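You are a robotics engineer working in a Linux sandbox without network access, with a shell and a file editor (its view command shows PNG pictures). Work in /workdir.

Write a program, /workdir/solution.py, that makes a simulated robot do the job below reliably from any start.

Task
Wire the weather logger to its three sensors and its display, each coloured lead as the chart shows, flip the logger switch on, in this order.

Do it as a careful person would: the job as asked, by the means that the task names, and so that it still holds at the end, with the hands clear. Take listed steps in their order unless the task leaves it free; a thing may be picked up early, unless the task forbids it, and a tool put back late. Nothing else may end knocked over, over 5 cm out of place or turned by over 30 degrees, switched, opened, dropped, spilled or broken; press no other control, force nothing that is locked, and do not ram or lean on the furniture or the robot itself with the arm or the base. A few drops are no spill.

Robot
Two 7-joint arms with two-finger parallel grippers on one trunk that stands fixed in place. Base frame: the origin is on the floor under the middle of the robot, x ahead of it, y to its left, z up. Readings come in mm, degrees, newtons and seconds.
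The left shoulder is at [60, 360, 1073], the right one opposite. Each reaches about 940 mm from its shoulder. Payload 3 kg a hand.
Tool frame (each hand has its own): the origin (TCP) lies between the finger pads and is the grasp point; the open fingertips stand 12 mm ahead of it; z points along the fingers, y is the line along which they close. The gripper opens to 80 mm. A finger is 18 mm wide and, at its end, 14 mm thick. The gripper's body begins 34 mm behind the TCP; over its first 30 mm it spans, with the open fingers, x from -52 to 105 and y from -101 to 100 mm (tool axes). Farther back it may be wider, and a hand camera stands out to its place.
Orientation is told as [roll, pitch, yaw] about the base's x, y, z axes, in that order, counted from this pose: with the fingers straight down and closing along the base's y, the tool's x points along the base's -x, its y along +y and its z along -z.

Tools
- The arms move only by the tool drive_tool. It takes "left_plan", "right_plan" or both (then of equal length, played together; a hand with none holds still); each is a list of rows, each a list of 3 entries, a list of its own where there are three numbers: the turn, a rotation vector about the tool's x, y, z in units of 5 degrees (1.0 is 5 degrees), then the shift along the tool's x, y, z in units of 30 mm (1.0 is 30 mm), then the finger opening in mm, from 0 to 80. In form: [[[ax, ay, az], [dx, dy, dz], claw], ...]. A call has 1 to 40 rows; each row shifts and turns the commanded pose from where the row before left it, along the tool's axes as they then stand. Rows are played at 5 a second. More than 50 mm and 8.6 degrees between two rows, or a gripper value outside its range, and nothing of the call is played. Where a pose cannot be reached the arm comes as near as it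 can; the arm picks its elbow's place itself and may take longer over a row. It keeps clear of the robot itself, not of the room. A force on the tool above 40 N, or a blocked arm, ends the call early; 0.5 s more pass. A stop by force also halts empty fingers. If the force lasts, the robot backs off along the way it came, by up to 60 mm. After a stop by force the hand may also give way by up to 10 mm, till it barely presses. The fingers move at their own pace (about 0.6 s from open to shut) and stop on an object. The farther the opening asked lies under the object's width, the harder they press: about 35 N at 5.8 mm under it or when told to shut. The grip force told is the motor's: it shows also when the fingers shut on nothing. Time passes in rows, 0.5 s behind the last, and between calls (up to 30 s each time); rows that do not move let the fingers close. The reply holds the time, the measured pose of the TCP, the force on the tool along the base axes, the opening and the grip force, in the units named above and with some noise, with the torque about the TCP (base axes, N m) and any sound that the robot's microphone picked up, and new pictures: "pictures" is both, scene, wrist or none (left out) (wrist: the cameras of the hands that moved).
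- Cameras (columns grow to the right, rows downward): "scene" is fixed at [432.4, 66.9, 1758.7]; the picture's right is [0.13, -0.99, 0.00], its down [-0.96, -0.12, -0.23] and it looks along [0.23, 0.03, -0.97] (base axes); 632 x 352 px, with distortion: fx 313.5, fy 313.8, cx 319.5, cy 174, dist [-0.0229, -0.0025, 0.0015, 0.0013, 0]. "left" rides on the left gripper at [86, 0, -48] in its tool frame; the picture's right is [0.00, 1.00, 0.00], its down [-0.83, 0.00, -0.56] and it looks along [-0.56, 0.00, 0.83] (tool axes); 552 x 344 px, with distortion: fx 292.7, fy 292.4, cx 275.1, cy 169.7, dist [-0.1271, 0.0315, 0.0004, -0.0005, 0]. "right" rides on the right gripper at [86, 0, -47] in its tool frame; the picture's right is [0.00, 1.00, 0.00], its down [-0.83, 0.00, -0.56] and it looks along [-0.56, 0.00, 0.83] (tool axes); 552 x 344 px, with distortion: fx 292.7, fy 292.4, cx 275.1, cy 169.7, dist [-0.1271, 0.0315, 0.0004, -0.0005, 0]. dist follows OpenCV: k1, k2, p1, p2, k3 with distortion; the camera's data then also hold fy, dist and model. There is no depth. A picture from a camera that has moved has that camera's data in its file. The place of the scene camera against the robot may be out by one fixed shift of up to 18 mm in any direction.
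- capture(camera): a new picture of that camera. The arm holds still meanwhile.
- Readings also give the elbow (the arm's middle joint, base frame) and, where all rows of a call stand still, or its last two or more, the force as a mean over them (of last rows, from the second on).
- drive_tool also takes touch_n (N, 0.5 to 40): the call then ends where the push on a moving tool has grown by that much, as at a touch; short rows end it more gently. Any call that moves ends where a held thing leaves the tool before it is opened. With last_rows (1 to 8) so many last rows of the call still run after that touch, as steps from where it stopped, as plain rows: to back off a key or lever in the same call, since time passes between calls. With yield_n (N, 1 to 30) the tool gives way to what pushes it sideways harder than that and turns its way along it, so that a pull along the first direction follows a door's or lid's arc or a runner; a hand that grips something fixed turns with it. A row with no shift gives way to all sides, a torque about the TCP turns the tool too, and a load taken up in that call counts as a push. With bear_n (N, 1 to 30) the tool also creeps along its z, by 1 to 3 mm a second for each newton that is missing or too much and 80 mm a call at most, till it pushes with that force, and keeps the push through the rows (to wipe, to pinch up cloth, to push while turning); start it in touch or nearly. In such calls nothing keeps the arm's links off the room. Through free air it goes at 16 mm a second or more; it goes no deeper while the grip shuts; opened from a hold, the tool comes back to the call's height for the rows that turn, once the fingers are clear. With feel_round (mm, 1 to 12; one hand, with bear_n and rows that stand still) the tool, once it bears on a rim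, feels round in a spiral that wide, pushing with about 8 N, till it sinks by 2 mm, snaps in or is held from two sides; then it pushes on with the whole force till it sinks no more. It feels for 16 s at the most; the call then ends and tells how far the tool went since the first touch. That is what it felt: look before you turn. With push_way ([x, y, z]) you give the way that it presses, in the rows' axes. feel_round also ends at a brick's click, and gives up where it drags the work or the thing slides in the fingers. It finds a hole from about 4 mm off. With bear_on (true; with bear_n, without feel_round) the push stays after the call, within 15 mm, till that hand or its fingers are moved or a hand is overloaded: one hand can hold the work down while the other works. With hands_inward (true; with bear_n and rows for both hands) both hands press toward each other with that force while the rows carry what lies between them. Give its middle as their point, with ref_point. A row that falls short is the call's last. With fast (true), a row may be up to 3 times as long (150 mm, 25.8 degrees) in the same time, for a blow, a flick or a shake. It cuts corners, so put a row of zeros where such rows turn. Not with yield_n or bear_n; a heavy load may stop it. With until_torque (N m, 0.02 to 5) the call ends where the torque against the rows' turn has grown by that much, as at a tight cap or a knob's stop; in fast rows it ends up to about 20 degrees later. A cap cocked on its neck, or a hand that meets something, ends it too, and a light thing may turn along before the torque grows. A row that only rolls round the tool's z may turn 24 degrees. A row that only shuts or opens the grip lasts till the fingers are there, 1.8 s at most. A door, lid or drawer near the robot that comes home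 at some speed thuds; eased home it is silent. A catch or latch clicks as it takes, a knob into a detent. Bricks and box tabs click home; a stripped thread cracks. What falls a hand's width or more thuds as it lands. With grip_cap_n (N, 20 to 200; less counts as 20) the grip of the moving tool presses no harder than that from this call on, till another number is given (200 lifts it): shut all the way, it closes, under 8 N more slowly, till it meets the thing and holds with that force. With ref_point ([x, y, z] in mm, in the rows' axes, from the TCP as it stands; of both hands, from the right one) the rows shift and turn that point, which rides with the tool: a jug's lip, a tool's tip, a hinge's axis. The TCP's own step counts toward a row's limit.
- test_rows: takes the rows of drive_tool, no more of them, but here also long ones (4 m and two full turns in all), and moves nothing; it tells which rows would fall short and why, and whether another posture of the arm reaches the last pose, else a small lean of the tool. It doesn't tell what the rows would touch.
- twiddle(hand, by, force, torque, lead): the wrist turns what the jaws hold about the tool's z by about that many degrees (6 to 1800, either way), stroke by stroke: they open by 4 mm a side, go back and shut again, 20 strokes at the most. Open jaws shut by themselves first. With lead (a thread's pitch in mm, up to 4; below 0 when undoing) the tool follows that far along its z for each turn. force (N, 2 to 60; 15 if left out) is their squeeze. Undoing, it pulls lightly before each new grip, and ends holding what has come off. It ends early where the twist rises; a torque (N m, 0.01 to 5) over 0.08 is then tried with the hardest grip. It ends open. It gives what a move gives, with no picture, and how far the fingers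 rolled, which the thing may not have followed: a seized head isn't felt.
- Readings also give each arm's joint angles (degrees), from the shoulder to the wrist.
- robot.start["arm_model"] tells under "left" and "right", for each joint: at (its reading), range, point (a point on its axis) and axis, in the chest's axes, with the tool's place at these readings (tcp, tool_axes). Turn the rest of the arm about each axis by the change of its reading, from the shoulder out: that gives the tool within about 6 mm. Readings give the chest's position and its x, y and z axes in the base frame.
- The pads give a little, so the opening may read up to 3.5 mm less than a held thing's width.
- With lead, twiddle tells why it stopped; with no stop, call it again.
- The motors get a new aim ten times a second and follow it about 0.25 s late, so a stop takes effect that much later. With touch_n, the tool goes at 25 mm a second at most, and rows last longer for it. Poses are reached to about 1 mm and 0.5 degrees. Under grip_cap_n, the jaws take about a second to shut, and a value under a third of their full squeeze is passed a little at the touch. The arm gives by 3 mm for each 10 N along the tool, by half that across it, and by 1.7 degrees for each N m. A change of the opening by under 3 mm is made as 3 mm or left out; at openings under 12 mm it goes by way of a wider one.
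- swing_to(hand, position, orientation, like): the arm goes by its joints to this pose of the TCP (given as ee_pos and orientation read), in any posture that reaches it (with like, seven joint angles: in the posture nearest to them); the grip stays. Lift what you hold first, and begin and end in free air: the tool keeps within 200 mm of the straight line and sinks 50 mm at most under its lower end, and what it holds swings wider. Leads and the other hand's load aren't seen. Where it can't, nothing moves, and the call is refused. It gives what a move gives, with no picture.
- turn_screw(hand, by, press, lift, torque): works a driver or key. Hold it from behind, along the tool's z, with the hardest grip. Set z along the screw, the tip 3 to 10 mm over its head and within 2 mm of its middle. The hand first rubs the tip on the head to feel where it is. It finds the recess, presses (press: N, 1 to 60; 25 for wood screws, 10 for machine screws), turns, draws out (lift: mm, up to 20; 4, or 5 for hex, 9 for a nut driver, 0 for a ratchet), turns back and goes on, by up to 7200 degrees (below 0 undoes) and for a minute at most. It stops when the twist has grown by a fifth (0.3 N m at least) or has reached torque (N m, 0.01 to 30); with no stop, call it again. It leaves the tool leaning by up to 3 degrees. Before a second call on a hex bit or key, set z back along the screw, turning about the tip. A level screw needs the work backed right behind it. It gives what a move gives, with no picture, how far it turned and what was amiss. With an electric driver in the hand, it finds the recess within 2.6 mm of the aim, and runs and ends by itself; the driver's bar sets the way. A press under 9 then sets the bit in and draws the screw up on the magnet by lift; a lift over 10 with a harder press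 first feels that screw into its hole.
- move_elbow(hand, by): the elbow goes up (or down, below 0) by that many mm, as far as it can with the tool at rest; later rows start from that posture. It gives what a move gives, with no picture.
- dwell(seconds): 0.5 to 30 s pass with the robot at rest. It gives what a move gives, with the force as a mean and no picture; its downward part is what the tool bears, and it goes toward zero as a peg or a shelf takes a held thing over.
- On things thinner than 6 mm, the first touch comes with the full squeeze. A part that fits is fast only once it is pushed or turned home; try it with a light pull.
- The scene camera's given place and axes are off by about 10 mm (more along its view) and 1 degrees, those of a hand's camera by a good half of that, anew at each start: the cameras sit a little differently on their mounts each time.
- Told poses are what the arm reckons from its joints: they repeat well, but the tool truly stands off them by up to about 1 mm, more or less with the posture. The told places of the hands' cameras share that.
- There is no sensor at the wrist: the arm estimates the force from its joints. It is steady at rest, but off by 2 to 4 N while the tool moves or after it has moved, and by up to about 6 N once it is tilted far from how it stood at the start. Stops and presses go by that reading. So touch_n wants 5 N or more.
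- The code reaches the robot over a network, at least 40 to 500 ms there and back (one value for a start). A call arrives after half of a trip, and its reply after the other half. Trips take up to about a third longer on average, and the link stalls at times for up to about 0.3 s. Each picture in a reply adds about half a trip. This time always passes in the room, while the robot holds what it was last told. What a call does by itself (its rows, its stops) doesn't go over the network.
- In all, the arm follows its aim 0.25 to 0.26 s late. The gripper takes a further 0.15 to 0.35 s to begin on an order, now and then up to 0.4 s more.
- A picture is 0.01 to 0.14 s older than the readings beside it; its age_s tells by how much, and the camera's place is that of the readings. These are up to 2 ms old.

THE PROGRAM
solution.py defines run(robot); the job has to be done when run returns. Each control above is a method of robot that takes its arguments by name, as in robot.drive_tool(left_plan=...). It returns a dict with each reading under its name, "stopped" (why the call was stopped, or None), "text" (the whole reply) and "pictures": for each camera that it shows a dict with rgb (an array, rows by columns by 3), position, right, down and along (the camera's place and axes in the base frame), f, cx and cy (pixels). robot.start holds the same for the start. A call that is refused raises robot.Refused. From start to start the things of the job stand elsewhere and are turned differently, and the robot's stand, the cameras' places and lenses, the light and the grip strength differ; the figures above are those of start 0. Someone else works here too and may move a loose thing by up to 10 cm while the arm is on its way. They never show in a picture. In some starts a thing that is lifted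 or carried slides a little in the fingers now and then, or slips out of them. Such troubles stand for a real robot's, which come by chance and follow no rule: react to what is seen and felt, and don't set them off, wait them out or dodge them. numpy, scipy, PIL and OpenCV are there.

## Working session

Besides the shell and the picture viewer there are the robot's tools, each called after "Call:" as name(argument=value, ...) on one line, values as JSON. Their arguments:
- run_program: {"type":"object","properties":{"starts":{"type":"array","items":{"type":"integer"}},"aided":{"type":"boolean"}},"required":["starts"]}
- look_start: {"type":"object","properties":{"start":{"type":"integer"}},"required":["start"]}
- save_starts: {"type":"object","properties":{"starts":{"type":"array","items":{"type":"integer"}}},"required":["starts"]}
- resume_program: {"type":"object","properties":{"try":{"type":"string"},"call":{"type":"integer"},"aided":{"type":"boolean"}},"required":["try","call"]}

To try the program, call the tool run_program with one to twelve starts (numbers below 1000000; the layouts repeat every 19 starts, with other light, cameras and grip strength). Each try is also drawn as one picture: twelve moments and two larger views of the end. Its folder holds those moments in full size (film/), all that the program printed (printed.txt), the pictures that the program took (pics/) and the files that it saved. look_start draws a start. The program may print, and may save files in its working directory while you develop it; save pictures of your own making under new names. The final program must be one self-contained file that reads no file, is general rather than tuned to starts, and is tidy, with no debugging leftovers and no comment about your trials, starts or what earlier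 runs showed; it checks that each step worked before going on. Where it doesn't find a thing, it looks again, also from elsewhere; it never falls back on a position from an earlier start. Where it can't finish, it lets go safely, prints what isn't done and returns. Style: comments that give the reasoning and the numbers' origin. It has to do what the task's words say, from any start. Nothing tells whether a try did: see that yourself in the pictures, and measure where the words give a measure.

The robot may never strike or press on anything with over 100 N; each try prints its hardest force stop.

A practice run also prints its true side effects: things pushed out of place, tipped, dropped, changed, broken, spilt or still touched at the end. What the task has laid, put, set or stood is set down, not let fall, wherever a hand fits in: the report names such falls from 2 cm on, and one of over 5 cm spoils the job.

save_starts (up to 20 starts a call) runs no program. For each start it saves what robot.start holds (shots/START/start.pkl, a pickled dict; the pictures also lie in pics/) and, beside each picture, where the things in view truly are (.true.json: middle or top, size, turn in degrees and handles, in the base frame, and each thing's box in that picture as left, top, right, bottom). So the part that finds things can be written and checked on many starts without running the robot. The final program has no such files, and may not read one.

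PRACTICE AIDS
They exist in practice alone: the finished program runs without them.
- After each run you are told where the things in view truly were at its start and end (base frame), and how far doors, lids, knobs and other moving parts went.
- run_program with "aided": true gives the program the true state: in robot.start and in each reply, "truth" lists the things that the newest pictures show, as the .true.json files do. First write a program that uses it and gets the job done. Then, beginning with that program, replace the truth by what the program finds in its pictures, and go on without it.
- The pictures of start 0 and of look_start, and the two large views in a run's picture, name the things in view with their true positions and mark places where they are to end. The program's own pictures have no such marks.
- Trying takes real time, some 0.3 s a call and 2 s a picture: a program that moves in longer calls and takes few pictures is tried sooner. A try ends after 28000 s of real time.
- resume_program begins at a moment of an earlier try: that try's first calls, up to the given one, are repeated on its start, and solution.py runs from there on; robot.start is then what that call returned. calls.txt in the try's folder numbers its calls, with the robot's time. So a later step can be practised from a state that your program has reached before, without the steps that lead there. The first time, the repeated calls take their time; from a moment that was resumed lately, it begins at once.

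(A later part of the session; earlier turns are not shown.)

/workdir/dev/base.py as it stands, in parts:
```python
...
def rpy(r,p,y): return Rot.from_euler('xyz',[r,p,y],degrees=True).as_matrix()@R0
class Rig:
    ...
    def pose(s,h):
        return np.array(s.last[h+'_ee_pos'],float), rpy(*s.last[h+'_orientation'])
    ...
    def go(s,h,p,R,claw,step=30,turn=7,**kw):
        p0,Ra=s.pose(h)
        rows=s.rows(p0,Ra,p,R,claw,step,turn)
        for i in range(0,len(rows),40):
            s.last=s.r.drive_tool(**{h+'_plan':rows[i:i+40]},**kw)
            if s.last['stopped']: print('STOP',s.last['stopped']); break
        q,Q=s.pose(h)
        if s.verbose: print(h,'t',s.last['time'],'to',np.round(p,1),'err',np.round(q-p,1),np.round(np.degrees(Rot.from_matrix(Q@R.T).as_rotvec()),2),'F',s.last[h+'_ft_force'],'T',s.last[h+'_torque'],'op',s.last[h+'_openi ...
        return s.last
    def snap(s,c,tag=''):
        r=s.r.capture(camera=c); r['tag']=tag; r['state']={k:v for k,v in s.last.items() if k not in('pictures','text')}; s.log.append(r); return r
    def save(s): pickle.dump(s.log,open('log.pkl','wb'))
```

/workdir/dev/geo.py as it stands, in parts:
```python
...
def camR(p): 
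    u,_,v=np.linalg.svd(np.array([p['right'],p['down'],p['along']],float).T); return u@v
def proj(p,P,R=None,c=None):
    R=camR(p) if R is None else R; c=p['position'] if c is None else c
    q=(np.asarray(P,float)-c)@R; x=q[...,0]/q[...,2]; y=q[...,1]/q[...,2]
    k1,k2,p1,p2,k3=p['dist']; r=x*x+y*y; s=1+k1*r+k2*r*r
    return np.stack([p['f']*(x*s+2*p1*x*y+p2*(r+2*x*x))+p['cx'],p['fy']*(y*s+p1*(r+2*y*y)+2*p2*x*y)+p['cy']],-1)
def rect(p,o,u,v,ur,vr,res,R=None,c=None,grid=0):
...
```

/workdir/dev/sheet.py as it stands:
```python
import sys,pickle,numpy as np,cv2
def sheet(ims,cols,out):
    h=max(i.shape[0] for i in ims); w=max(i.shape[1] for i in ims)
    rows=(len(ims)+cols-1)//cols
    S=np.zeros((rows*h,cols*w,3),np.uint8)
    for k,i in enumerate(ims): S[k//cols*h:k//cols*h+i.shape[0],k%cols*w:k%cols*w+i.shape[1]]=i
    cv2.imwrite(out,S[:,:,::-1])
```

Call:
run_program(starts=[8], aided=true)

```text
start 8: the program ran to its end; ended at 331 s after 231 calls; force stops 0; side effects: none; picture: runs/005_start8/film.png
truly, at the start (base frame, mm): blue lead middle [437.0, 57.0, 733.0]; blue plug middle [440.0, 261.0, 736.0], turned -1.0 degrees; blue plug middle [433.0, -146.0, 736.0], turned 179.0 degrees; red lead middle [524.0, 29.0, 733.0]; red plug middle [509.0, 232.0, 736.0], turned 4.0 degrees; red plug middle [538.0, -175.0, 736.0], turned -176.0 degrees; yellow lead middle [585.0, 9.0, 733.0]; yellow plug middle [566.0, 212.0, 736.0], turned 6.0 degrees; yellow plug middle [605.0, -193.0, 736.0], turned -173.0 degrees; green lead middle [589.0, 178.0, 733.0]; green plug middle [510.0, 361.0, 735.0], turned 33.0 degrees; green plug middle [629.0, -18.0, 735.0], turned -172.0 degrees; logger switch middle [677.0, -10.0, 815.0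], slid to 0.0 (shut 0.0, open 22.0)
truly, at the end (base frame, mm): blue lead middle [482.0, 21.0, 744.0]; blue plug middle [637.0, 107.0, 775.0], turned -90.0 degrees; blue plug middle [434.0, -156.0, 736.0], turned -165.0 degrees; red lead middle [510.0, -118.0, 744.0]; red plug middle [638.0, -43.0, 775.0], turned -90.0 degrees; red plug middle [572.0, -246.0, 736.0], turned -112.0 degrees; yellow lead middle [585.0, 9.0, 733.0]; yellow plug middle [566.0, 212.0, 736.0], turned 6.0 degrees; yellow plug middle [605.0, -193.0, 736.0], turned -173.0 degrees; green lead middle [572.0, 27.0, 751.0]; green plug middle [636.0, 7.0, 775.0], turned -90.0 degrees; green plug middle [636.0, -59.0, 735.0], turned 5.0 degrees; logger switch middle [677.0, -10.0, 815.0], slid to 0.0 (shut 0.0, open 22.0)
truly, parts that move: logger switch slides from 0 (shut) to 22 (open) mm: 0 at the start, 0 to 0 on the way, 0 at the end
 -0.6]
[ 0.2 -2.6] -> [ 0.5 -0.3 -1.8] True [3.0, -2.0, 0.2]
[3.2 0.6] -> [3.5 0.7 0.2] False [-1.3, -2.2, 1.3]
[-3.9  0.1] -> [ 0.2 -3.2 -0.3] True [1.1, -0.2, 0.7]
[0.8 3.2] -> [ 0.2 -0.4  3.1] True [-0.6, -2.3, 0.2]
[ 0.1 -2.8] -> [ 0.4  0.1 -3.3] True [1.0, -1.5, 0.3]
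[ 5.  -0.4] -> [ 0.3  3.7 -0. ] True [1.4, -0.4, -1.3]
[0.  4.4] -> [0.3 0.2 3.9] True [1.4, -2.9, 0.5]
[-0.5 -4. ] -> [ 0.2  0.4 -4.8] True [1.0, -1.1, 0.6]
[-0.4  6.5] -> [ 0.3 -0.4  5.7] True [-0.3, -0.2, -0.9]
red [([622.0, -42.0, 775.0], -90.0, 90), ([622.0, -43.0, 775.0], -90.0, 90), ([572.0, -246.0, 736.0], -112.0, 90)]
8 [ 5.2 -0.1 -0.1] [-2.4, 0.0, 1.7] None
9 [ 8.5 -0.1 -0.6] [-4.2, 1.3, 1.6] None
10 [ 9.2 -0.2 -0.4] [-6.7, 3.1, -1.8] None
11 [10.1 -0.2 -0.2] [-10.8, 2.3, 0.3] None
12 [11.3  0.1 -0.1] [-13.7, 3.2, -0.3] None
13 [13.3  0.  -0.3] [-13.1, 1.0, -1.9] snap
red [([638.0, -43.0, 775.0], -90.0, 91), ([572.0, -246.0, 736.0], -112.0, 90)]
blue [([440.0, 261.0, 736.0], -1.0, 90), ([433.0, -146.0, 736.0], 179.0, 90)]
grip 13.3 24.9 [440.4, 251.2, 745.6] [439.83420214 251.5014469  746.        ]
blue [([617.0, 108.0, 774.0], -89.0, 90), ([435.0, -155.0, 736.0], -157.0, 90)]
[-0.3 -0.1] -> [ 3.5 -0.1  0.2] False [-1.7, -1.7, -1.0]
[1.  0.1] -> [3.7 0.5 0. ] True [0.8, -3.4, 0.4]
[-1.7 -0.2] -> [ 0.7 -1.1 -0.2] True [1.1, -1.4, 0.9]
[0.6 0.6] -> [ 3.7 -0.3  1.2] False [-2.5, -0.9, -2.4]
[ 0.2 -1.6] -> [ 0.8 -0.4 -1.9] True [0.1, -1.5, 1.0]
[2.9 0.4] -> [-0.2  2.3  0.2] True [1.9, -0.3, 2.3]
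[-1.3  0. ] -> [-0.1 -2.1 -0.2] True [1.4, -1.4, 0.0]
[0.3 1.3] -> [ 1.8 -0.3  0.9] True [1.1, 0.4, -1.5]
[-0.2 -2.3] -> [ 1.2  0.4 -1.8] True [0.3, -0.4, -2.0]
[ 3.6 -0.3] -> [-0.1  3.4  0. ] True [1.2, -1.1, 0.8]
[-2.6 -0.1] -> [-0.1 -3.3  0. ] True [0.6, -1.9, -1.9]
[0.  2.3] -> [0.2 1.  3.1] True [1.9, -0.7, -0.7]
[-0.5 -2.6] -> [ 1.2  0.2 -3.2] True [1.6, 0.4, 1.0]
[4.2 0.6] -> [0.3 4.6 0.2] True [1.1, -1.6, -0.7]
[0.5 3.8] -> [ 0.5 -0.3  4.4] True [1.3, -2.1, -1.1]
[ 0.3 -4.2] -> [ 1.4 -0.4 -3.4] True [-0.8, -0.7, 0.4]
[0.2 6.6] -> [0.1 0.4 6.1] True [0.7, -1.1, -0.7]
blue [([622.0, 107.0, 775.0], -90.0, 93), ([434.0, -156.0, 736.0], -165.0, 90)]
7 [ 5.9 -0.3 -0.6] [-2.6, -2.2, -1.8] None
8 [ 7.1 -0.3 -0.7] [-4.8, -2.2, -1.8] None
9 [ 8.2 -0.3 -0.7] [-11.2, -2.4, -2.4] None
10 [ 9.2 -0.2 -0.6] [-12.5, -3.8, -4.4] None
11 [10.4 -0.1 -0.5] [-13.8, -2.6, -5.7] None
12 [11.9 -0.1 -0.3] [-14.0, -4.2, -6.7] snap
blue [([637.0, 107.0, 775.0], -90.0, 91), ([434.0, -156.0, 736.0], -165.0, 90)]
```

```bash
cd /workdir; head -58 runs/005*/printed.txt | cut -c1-120
```

```text
green [([510.0, 361.0, 735.0], 33.0, 90), ([629.0, -18.0, 735.0], -172.0, 90)]
grip 15.1 24.9 [514.6, 354.2, 746.3] [514.08479276 354.70997074 746.        ]
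green [([619.0, 7.0, 774.0], -90.0, 90), ([635.0, -59.0, 735.0], 4.0, 90)]
[0.3 0.2] -> [ 1.9 -0.3  0.2] True [0.1, -1.6, -0.1]
[ 1.3 -0.4] -> [-0.3  2.  -0.6] True [2.2, -1.5, -0.1]
[-1.4  0.4] -> [ 0.3 -1.3  0. ] True [-1.2, -3.0, -0.4]
[0.3 1.6] -> [ 2.4 -0.3  0.3] True [1.2, -3.0, 1.6]
[ 0.1 -0.9] -> [ 2.1  0.2 -0.8] True [2.0, -2.6, -0.4]
[2.2 0. ] -> [-0.3  2.6  0.3] True [-3.0, -1.4, 2.5]
[-1.8 -1.2] -> [-0.4 -1.8 -0.5] True [-2.0, -2.7, 0.6]
[0.7 1.9] -> [-0.4  0.5  1.6] True [0.8, -1.6, -1.6]
[-0.5 -1.3] -> [ 0.   0.4 -1.8] True [1.8, -1.2, -1.6]
[ 3.  -0.1] -> [0.  3.4 0.2] True [-0.7, -1.2, 0.1]
[-3.4  0.3] -> [-0.2 -3.3 -0.4] True [2.5, -0.3, -1.6]
[0.5 3.3] -> [ 0.1 -0.2  2.9] True [0.4, -2.1, -0.9]
[ 0.  -3.4] -> [-0.1  0.2 -3.2] True [1.3, -0.7, -2.2]
[ 4.4 -0.2] -> [-0.2  4.3  0. ] True [0.1, -2.7, 0.1]
[0.1 4.5] -> [ 0.  -0.3  3.6] True [0.5, -2.3, 0.9]
[ 0.2 -3.6] -> [ 0.  -0.6 -4. ] True [1.7, -0.8, -0.7]
[0.  6.2] -> [ 0.  -0.2  5.8] True [1.4, -1.8, -0.3]
green [([624.0, 7.0, 775.0], -90.0, 89), ([636.0, -59.0, 735.0], 5.0, 90)]
3 [ 1.6 -0.7  0.4] [-3.1, 1.3, 0.4] None
4 [2.5 0.  0.1] [-7.3, 1.9, 1.6] None
5 [3.7 0.2 0.1] [-10.0, 0.4, 1.4] None
6 [ 5.3 -0.2  0.1] [-12.0, -0.5, 4.4] None
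7 [8.4 0.  0. ] [-9.8, -1.9, 3.5] snap
green [([636.0, 7.0, 775.0], -90.0, 90), ([636.0, -59.0, 735.0], 5.0, 90)]
red [([509.0, 232.0, 736.0], 4.0, 90), ([538.0, -175.0, 736.0], -176.0, 90)]
grip 11.2 25.0 [510.1, 222.5, 746.9] [509.69756474 222.0243595  746.        ]
red [([617.0, -43.0, 775.0], -89.0, 90), ([572.0, -245.0, 736.0], -113.0, 90)]
[-0.1 -0. ] -> [ 4.1 -0.2 -0.3] True [0.5, -0.9, -1.5]
[1.2 0.3] -> [3.7 0.2 0.1] False [-2.0, -1.6, 1.7]
[-0.8 -0. ] -> [ 1.2 -1.  -0.2] True [-0.3, -0.1, -2.8]
[-0.1  1.3] -> [3.3 0.  0.2] False [-1.3, 0.1, -4.6]
[ 0.5 -0.9] -> [ 0.9  0.2 -1. ] True [1.4, 0.6, -1.5]
[2.2 0.1] -> [ 2.9  0.6 -0.1] True [2.5, -4.9, 0.2]
[-2.5 -0.3] -> [ 0.  -2.6 -0.7] True [1.3, -2.0, -1.4]
[0.2 2. ] -> [ 1.  -0.3  2. ] True [0.5, -1.3, -0.6]
[ 0.2 -2.6] -> [ 0.5 -0.3 -1.8] True [3.0, -2.0, 0.2]
[3.2 0.6] -> [3.5 0.7 0.2] False [-1.3, -2.2, 1.3]
[-3.9  0.1] -> [ 0.2 -3.2 -0.3] True [1.1, -0.2, 0.7]
[0.8 3.2] -> [ 0.2 -0.4  3.1] True [-0.6, -2.3, 0.2]
[ 0.1 -2.8] -> [ 0.4  0.1 -3.3] True [1.0, -1.5, 0.3]
[ 5.  -0.4] -> [ 0.3  3.7 -0. ] True [1.4, -0.4, -1.3]
[0.  4.4] -> [0.3 0.2 3.9] True [1.4, -2.9, 0.5]
[-0.5 -4. ] -> [ 0.2  0.4 -4.8] True [1.0, -1.1, 0.6]
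[-0.4  6.5] -> [ 0.3 -0.4  5.7] True [-0.3, -0.2, -0.9]
red [([622.0, -42.0, 775.0], -90.0, 90), ([622.0, -43.0, 775.0], -90.0, 90), ([572.0, -246.0, 736.0], -112.0, 90)]
8 [ 5.2 -0.1 -0.1] [-2.4, 0.0, 1.7] None
9 [ 8.5 -0.1 -0.6] [-4.2, 1.3, 1.6] None
10 [ 9.2 -0.2 -0.4] [-6.7, 3.1, -1.8] None
11 [10.1 -0.2 -0.2] [-10.8, 2.3, 0.3] None
12 [11.3  0.1 -0.1] [-13.7, 3.2, -0.3] None
13 [13.3  0.  -0.3] [-13.1, 1.0, -1.9] snap
red [([638.0, -43.0, 775.0], -90.0, 91), ([572.0, -246.0, 736.0], -112.0, 90)]
blue [([440.0, 261.0, 736.0], -1.0, 90), ([433.0, -146.0, 736.0], 179.0, 90)]
grip 13.3 24.9 [440.4, 251.2, 745.6] [439.83420214 251.5014469  746.        ]
blue [([617.0, 108.0, 774.0], -89.0, 90), ([435.0, -155.0, 736.0], -157.0, 90)]
```

```bash
cd /workdir
cat > dev/v6.py <<'E'
from geo import *
L=pickle.load(open('runs/002_start0/log.pkl','rb'))
M=pickle.load(open('runs/003_start0/log.pkl','rb'))
x=np.load('dev/cam0r.npy')
def cam(p,x): 
    R=camR(p); return R@Rot.from_rotvec(np.radians(x[3:6])).as_matrix(),p['position']+R@x[:3]
O=np.array([700.2,82.5,731.3]); a=np.linspace(0,6.29,60)
circ=lambda y,r,z,x=34:np.c_[x+r*np.cos(a),y+r*np.sin(a),z+0*a]
box=lambda x0,x1,y0,y1,z:np.array([[x0,y0,z],[x1,y0,z],[x1,y1,z],[x0,y1,z],[x0,y0,z]])
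C=[circ(-150,32,134),circ(150,33,150),circ(232,48,175),box(28,42,-268,-196,168),box(0,68,198,266,75),box(0,110,-103,103,75),box(-24,0,-11,11,2),box(-24,0,139,161,2),box(19,35,-50.5,-34.5,91),box(-400,0,-290,300,0)]
ims=[]
for r in (M[14],M[15],M[17],L[6]):
    p=r['pictures']['right']; im=cv2.resize(p['rgb'],None,fx=1.6,fy=1.6,interpolation=cv2.INTER_CUBIC)
    for c in C[:-1]:
        R,cc=cam(p,x); q=(c+O-cc)@R
        if (np.abs(q[:,:2])<1.3*q[:,2:]).all(): cv2.polylines(im,[(proj(p,c+O,R,cc)*1.6+.8).astype(np.int32)],False,(255,0,255),1)
    ims.append(np.ascontiguousarray(im[::-1,::-1]))
sheet(ims,2,'dev/a.png')
ims=[]
import json
for s in (0,8,16,4,7):
    d=pickle.load(open(f'shots/{s}/start.pkl','rb')); sw=[t for t in json.load(open(f'shots/{s}/pics/000_scene.true.json'))['things'] if 'switch' in t['name']][0]['centre']
    ims.append(rect(d['pictures']['scene'],[sw[0]-27,sw[1]+42.5,730],[0,1,0],[1,0,0],(400,-400),(100,-500),2.5,grid=100))
sheet(ims,5,'dev/b.png')
for s in range(0,20,3):
    d=pickle.load(open(f'shots/{s}/start.pkl','rb'))
    for h in('left','right'):
        p=d['pictures'][h]; R=rpy(*d[h+'_orientation']); print(np.round(R.T@(p['position']-d[h+'_ee_pos']),1),np.round(R.T@p['along'],3),p['cx'],end=' | ')
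    print()
E
python3 dev/v6.py
```

```text
[ 86.    1.2 -47.7] [-0.563  0.001  0.827] 275.1 | [ 86.2   0.6 -47.4] [-0.563  0.001  0.827] 275.1 | 
[ 85.3  -1.5 -47.8] [-0.562  0.001  0.827] 275.1 | [ 85.4  -0.6 -47.5] [-0.563  0.002  0.827] 275.1 | 
[ 87.3   0.  -47.7] [-0.563 -0.001  0.826] 275.1 | [ 86.7  -0.4 -47.6] [-0.562 -0.002  0.827] 275.1 | 
[ 86.3  -1.4 -47.4] [-0.563 -0.     0.827] 275.1 | [ 85.4  -0.6 -47.2] [-0.562 -0.     0.827] 275.1 | 
[ 86.1   1.4 -47.6] [-0.564  0.     0.826] 275.1 | [ 83.3   0.6 -43.1] [-0.563  0.     0.826] 275.1 | 
[ 87.4   0.1 -47.5] [-0.563  0.     0.826] 275.1 | [ 86.8  -0.5 -47.2] [-0.563 -0.     0.827] 275.1 | 
[ 85.9  -1.5 -47.8] [-0.561  0.     0.828] 275.1 | [ 85.6  -1.1 -47.2] [-0.561  0.     0.828] 275.1 | 
```

View /workdir/dev/a.png

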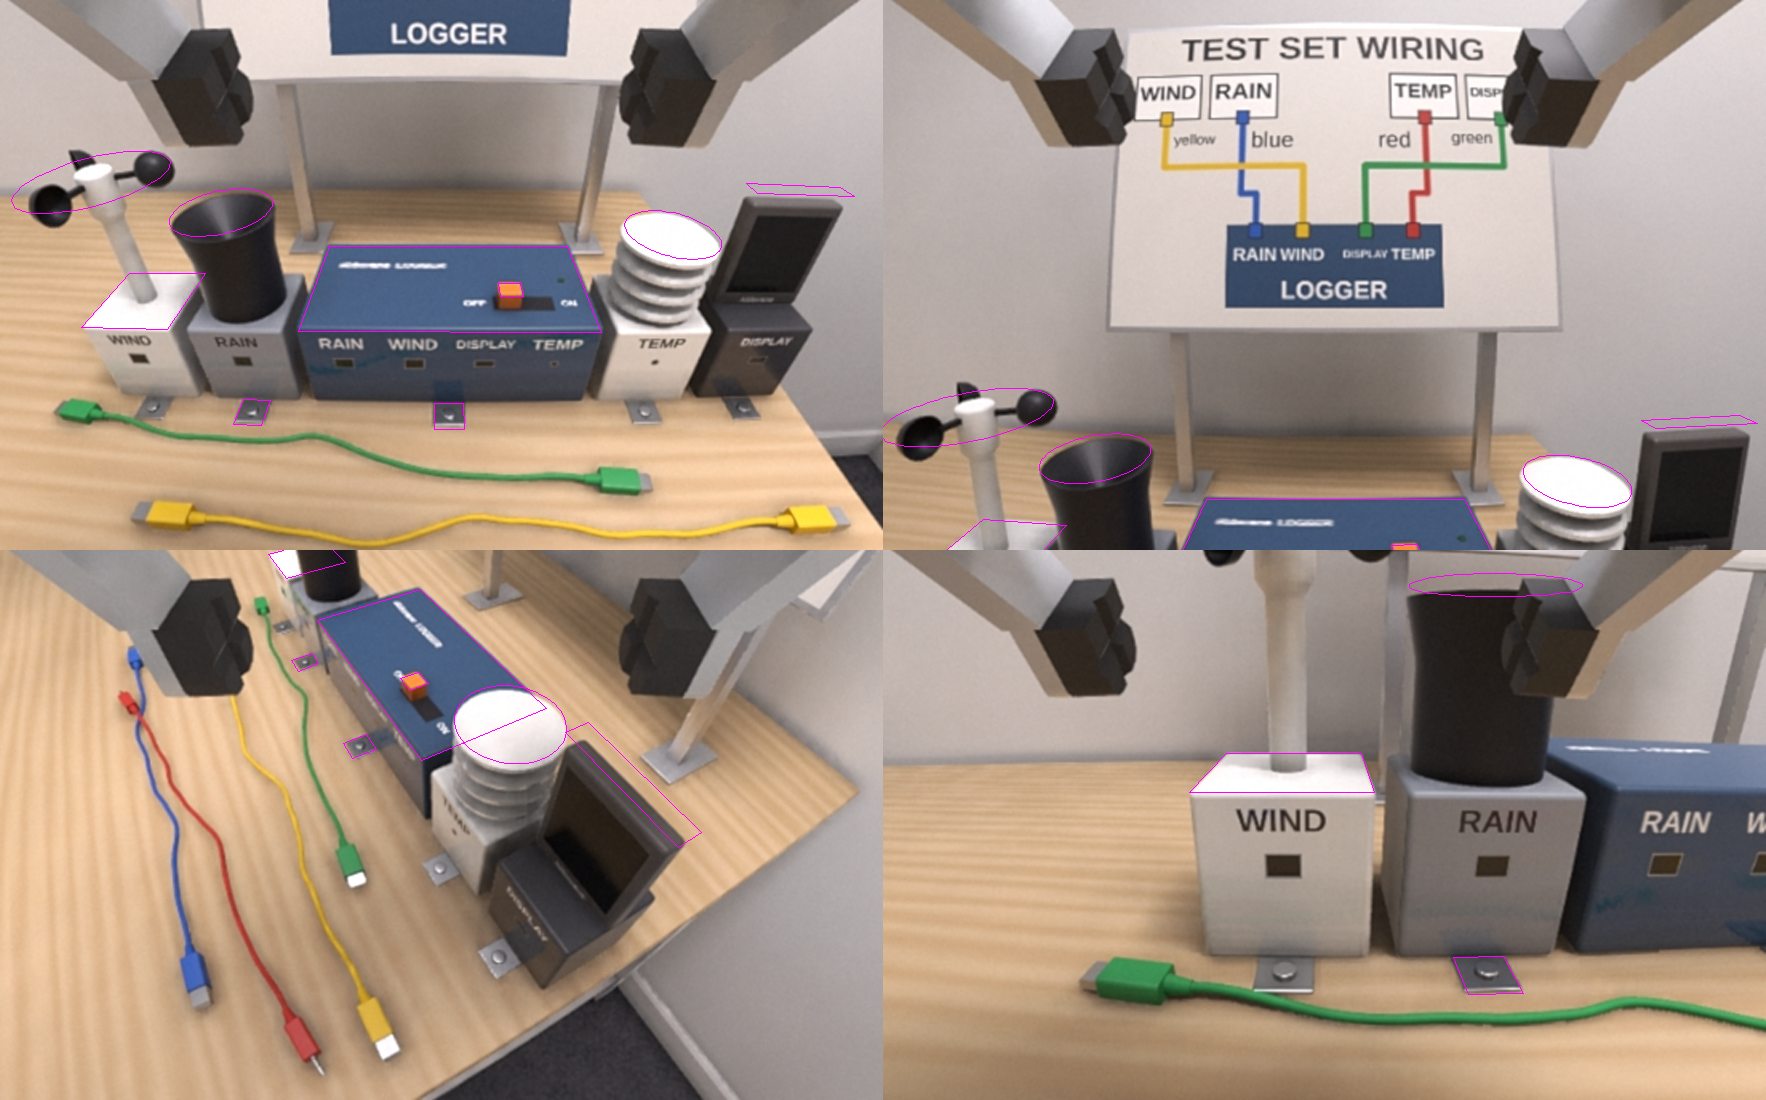

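View /workdir/dev/b.png

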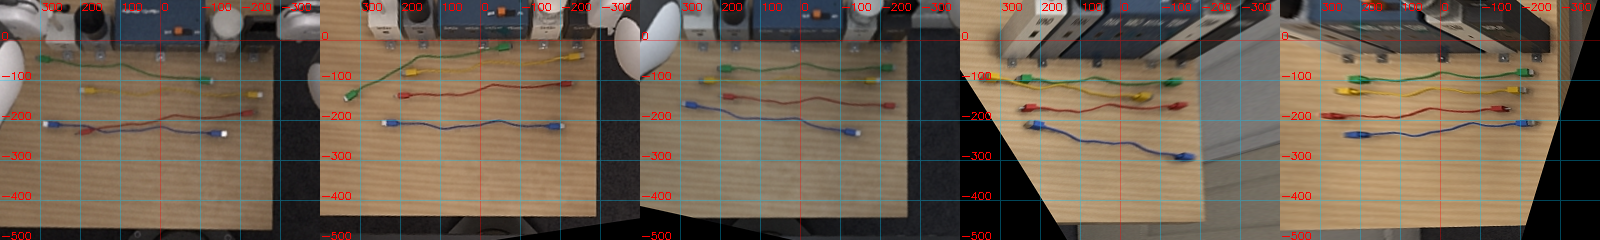

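```bash
cd /workdir
cat > dev/e5.py <<'E'
def run(robot):
    g=Rig(robot); g.verbose=False; h='left'
    def plugs(col):
        r=g.snap(h,'w')
        P=[t for t in r['truth'] if t['name']==col+' plug' and t['centre'][2]>750]
        return [(t['centre'],t['tilt']) for t in P]
    sw=[t for t in robot.start['truth'] if 'switch' in t['name']][0]['centre']
    fx,y0=sw[0]-27,sw[1]+42.5
    g.go('right',[450,-400,1080],rpy(0,0,0),80)
    def rel(ds,**kw):
        R=g.pose(h)[1]; g.last=robot.drive_tool(left_plan=[[[0,0,0],(R.T@np.array(d)/30).tolist(),0] for d in ds],**kw); return g.last
    for k,(col,sy,nose,zs) in enumerate((('green',-25,9,776),('red',-75,14,775),('blue',75,13,775))):
        t=max([t for t in robot.start['truth'] if t['name']==col+' plug'],key=lambda t:t['centre'][1])
        hd=(t['yaw']+90+180)%360-180; u=np.array([np.cos(np.radians(hd)),np.sin(np.radians(hd)),0])
        c=np.array(t['centre'])+u*(5-nose/2)
        p=c-8*u; p[2]=746.0; R=rpy(0,-32,hd)
        g.go(h,[min(p[0],fx-160),p[1],930],R,30)
        g.go(h,p+[0,0,30],R,30,step=12)
        g.go(h,p,R,30,step=5,touch_n=8)
        rel([[0,0,0]]*3); zg=g.last[h+'_ee_pos'][2]
        g.go(h,p+[0,0,45],R,0,step=15)
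        R=rpy(0,-32,0); q=np.array([fx-21-nose,y0+sy,zs+zg-736]); E=lambda:np.round(g.pose(h)[0]-q,1).tolist()
        g.go(h,q-[110,0,-20],R,0,step=15,turn=5)
        g.go(h,q-[8,0,0],R,0,step=15)
        if k==0:
            o=[E()]
            for i in range(4): rel([[0,0,0]]); o.append(E())
            print('still',o); o=[]
            for i in range(5): rel([.6*(q-[8,0,0]-g.pose(h)[0])]); o.append(E())
            print('corr',o); o=[]
            for i in range(6): rel([[1,0,0]]); o.append(E())
            print('adv',o)
        for dy,dz in ((0,0),(1.8,0),(0,-3),(-1,3)):
            g.go(h,q+[-3,dy,dz],R,0,step=4); g.go(h,q+[-1.5,dy,dz],R,0,step=4)
            e0=E(); t0=g.last['time']
            r=rel([[0,0,0]]*3,bear_n=8,feel_round=4.5,push_way=(R.T@[1,0,0]).tolist())
            print(e0,'->',E(),r[h+'_orientation'],round(r['time']-t0),(r['stopped'] or '')[30:75],r.get('heard'),plugs(col))
            if r.get('heard'): break
            rel([[-2,0,0]]*int((E()[0]+5)/2))
        else:
            g.go(h,q+[-3,0,0],R,0,step=4); g.go(h,q+[nose+4,0,0],R,0,step=1,touch_n=28); print(E(),g.last.get('heard'),g.last[h+'_ft_force'])
        g.last=robot.drive_tool(left_plan=[[[0,0,0],[0,0,0],26]]*2)
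        a,_=g.pose(h); g.go(h,a+[-25,0,40],R,26,step=10)
        g.go(h,[480,420,1050],rpy(0,0,0),80)
    g.save()
E
cat dev/base.py dev/e5.py | sed "s/print('STOP',s.last\['stopped'\]); //" > solution.py
```

```text
(no output)
```

Call:
run_program(starts=[27], aided=true)

```text
start 27: the program crashed; ended at 160 s after 61 calls; force stops 0; side effects: none; picture: runs/006_start27/film.png
truly, at the start (base frame, mm): blue lead middle [437.0, 57.0, 733.0]; blue plug middle [440.0, 261.0, 736.0], turned -1.0 degrees; blue plug middle [433.0, -146.0, 736.0], turned 179.0 degrees; red lead middle [524.0, 29.0, 733.0]; red plug middle [509.0, 232.0, 736.0], turned 4.0 degrees; red plug middle [538.0, -175.0, 736.0], turned -176.0 degrees; yellow lead middle [585.0, 9.0, 733.0]; yellow plug middle [566.0, 212.0, 736.0], turned 6.0 degrees; yellow plug middle [605.0, -193.0, 736.0], turned -173.0 degrees; green lead middle [589.0, 178.0, 733.0]; green plug middle [510.0, 361.0, 735.0], turned 33.0 degrees; green plug middle [629.0, -18.0, 735.0], turned -172.0 degrees; logger switch middle [677.0, -10.0, 815.0], slid to 0.0 (shut 0.0, open 22.0)
truly, at the end (base frame, mm): blue lead middle [437.0, 57.0, 733.0]; blue plug middle [440.0, 261.0, 736.0], turned -1.0 degrees; blue plug middle [433.0, -146.0, 736.0], turned 179.0 degrees; red lead middle [524.0, 29.0, 733.0]; red plug middle [509.0, 232.0, 736.0], turned 4.0 degrees; red plug middle [538.0, -175.0, 736.0], turned -176.0 degrees; yellow lead middle [582.0, 9.0, 733.0]; yellow plug middle [566.0, 212.0, 736.0], turned 6.0 degrees; yellow plug middle [605.0, -193.0, 736.0], turned -173.0 degrees; green lead middle [565.0, 31.0, 739.0]; green plug middle [601.0, -8.0, 739.0], turned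 89.0 degrees; green plug middle [639.0, -57.0, 735.0], turned 3.0 degrees; logger switch middle [677.0, -10.0, 815.0], slid to 0.0 (shut 0.0, open 22.0)
truly, parts that move: logger switch slides from 0 (shut) to 22 (open) mm: 0 at the start, 0 to 0 on the way, 0 at the end
still [[-7.7, -0.4, 0.1], [-8.1, -0.2, 0.1], [-8.0, -0.2, 0.1], [-8.0, -0.2, 0.1], [-8.0, -0.2, 0.1]]
corr [[-8.0, -0.2, 0.1], [-7.7, 1.0, 0.2], [-8.1, -0.2, 0.0], [-8.0, 0.0, 0.0], [-8.0, -0.1, 0.0]]
adv [[-6.8, -0.3, 0.0], [-5.6, 0.6, -0.3], [-4.8, 0.3, 0.0], [-3.7, 0.0, -0.2], [-2.9, -0.2, 0.0], [-3.0, -0.1, 0.0]]
[-2.0, -0.1, -0.1] -> [6.4, 0.3, -0.1] [-0.1, -31.2, -0.3] 17  None [([632.0, 8.0, 774.0], 92)]
[-1.7, 1.1, -0.2] -> [6.5, -0.5, -2.5] [1.1, -31.7, 0.1] 17  None [([631.0, 7.0, 773.0], 95)]
[-1.1, 0.3, -2.3] -> [6.2, -0.9, -4.9] [0.5, -32.0, -0.8] 18  None [([630.0, 7.0, 772.0], 97)]
[-1.3, -1.3, 2.7] -> [4.2, -0.3, 6.0] [0.5, -32.1, -0.3] 17  None [([628.0, 8.0, 783.0], 102)]
[4.4, -0.5, -0.2] None [-23.7, 4.9, 2.7]
[-0.3, 0.4, -0.2] -> [78.8, 0.3, -0.6] [0.0, -31.8, -0.1] 13  None []
Traceback (most recent call last):
  File "solution.py", line 68, in run
    rel([[-2,0,0]]*int((E()[0]+5)/2))
    ~~~^^^^^^^^^^^^^^^^^^^^^^^^^^^^^^
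  File "solution.py", line 40, in rel
    R=g.pose(h)[1]; g.last=robot.drive_tool(left_plan=[[[0,0,0],(R.T@np.array(d)/30).tolist(),0] for d in ds],**kw); return g.last
                           ~~~~~~~~~~~~~~~~^^^^^^^^^^^^^^^^^^^^^^^^^^^^^^^^^^^^^^^^^^^^^^^^^^^^^^^^^^^^^^^^^^^^^^^^
Refused: the rows must be a list of 1 to 40 entries
```

```bash
cd /workdir; sed -n 48,62p runs/006*/calls.txt | cut -c1-250; python3 - <<'E'
import pickle,glob
L=pickle.load(open(glob.glob('runs/005*/log.pkl')[0],'rb'))
print(L[3]['state'].keys())
E
```

```text
48 130.2 s drive_tool
49 133.5 s drive_tool
50 134.3 s drive_tool
51 135.6 s drive_tool
52 136.7 s drive_tool
53 138.4 s drive_tool
54 139.2 s drive_tool
55 144.0 s drive_tool
56 146.0 s drive_tool
57 146.9 s drive_tool
58 147.7 s drive_tool
59 160.3 s drive_tool
60 160.3 s capture
dict_keys(['stopped', 'time', 'left_ee_pos', 'left_orientation', 'left_ft_force', 'left_torque', 'left_opening', 'left_gripper_force', 'left_joint angles', 'left_elbow', 'right_ee_pos', 'right_orientation', 'right_ft_force', 'right_torque', 'right_opening', 'right_gripper_force', 'right_joint angles', 'right_elbow', "left joints allow a turn about the tool's z of", 'chest position', 'chest axes', 'truth'])
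```

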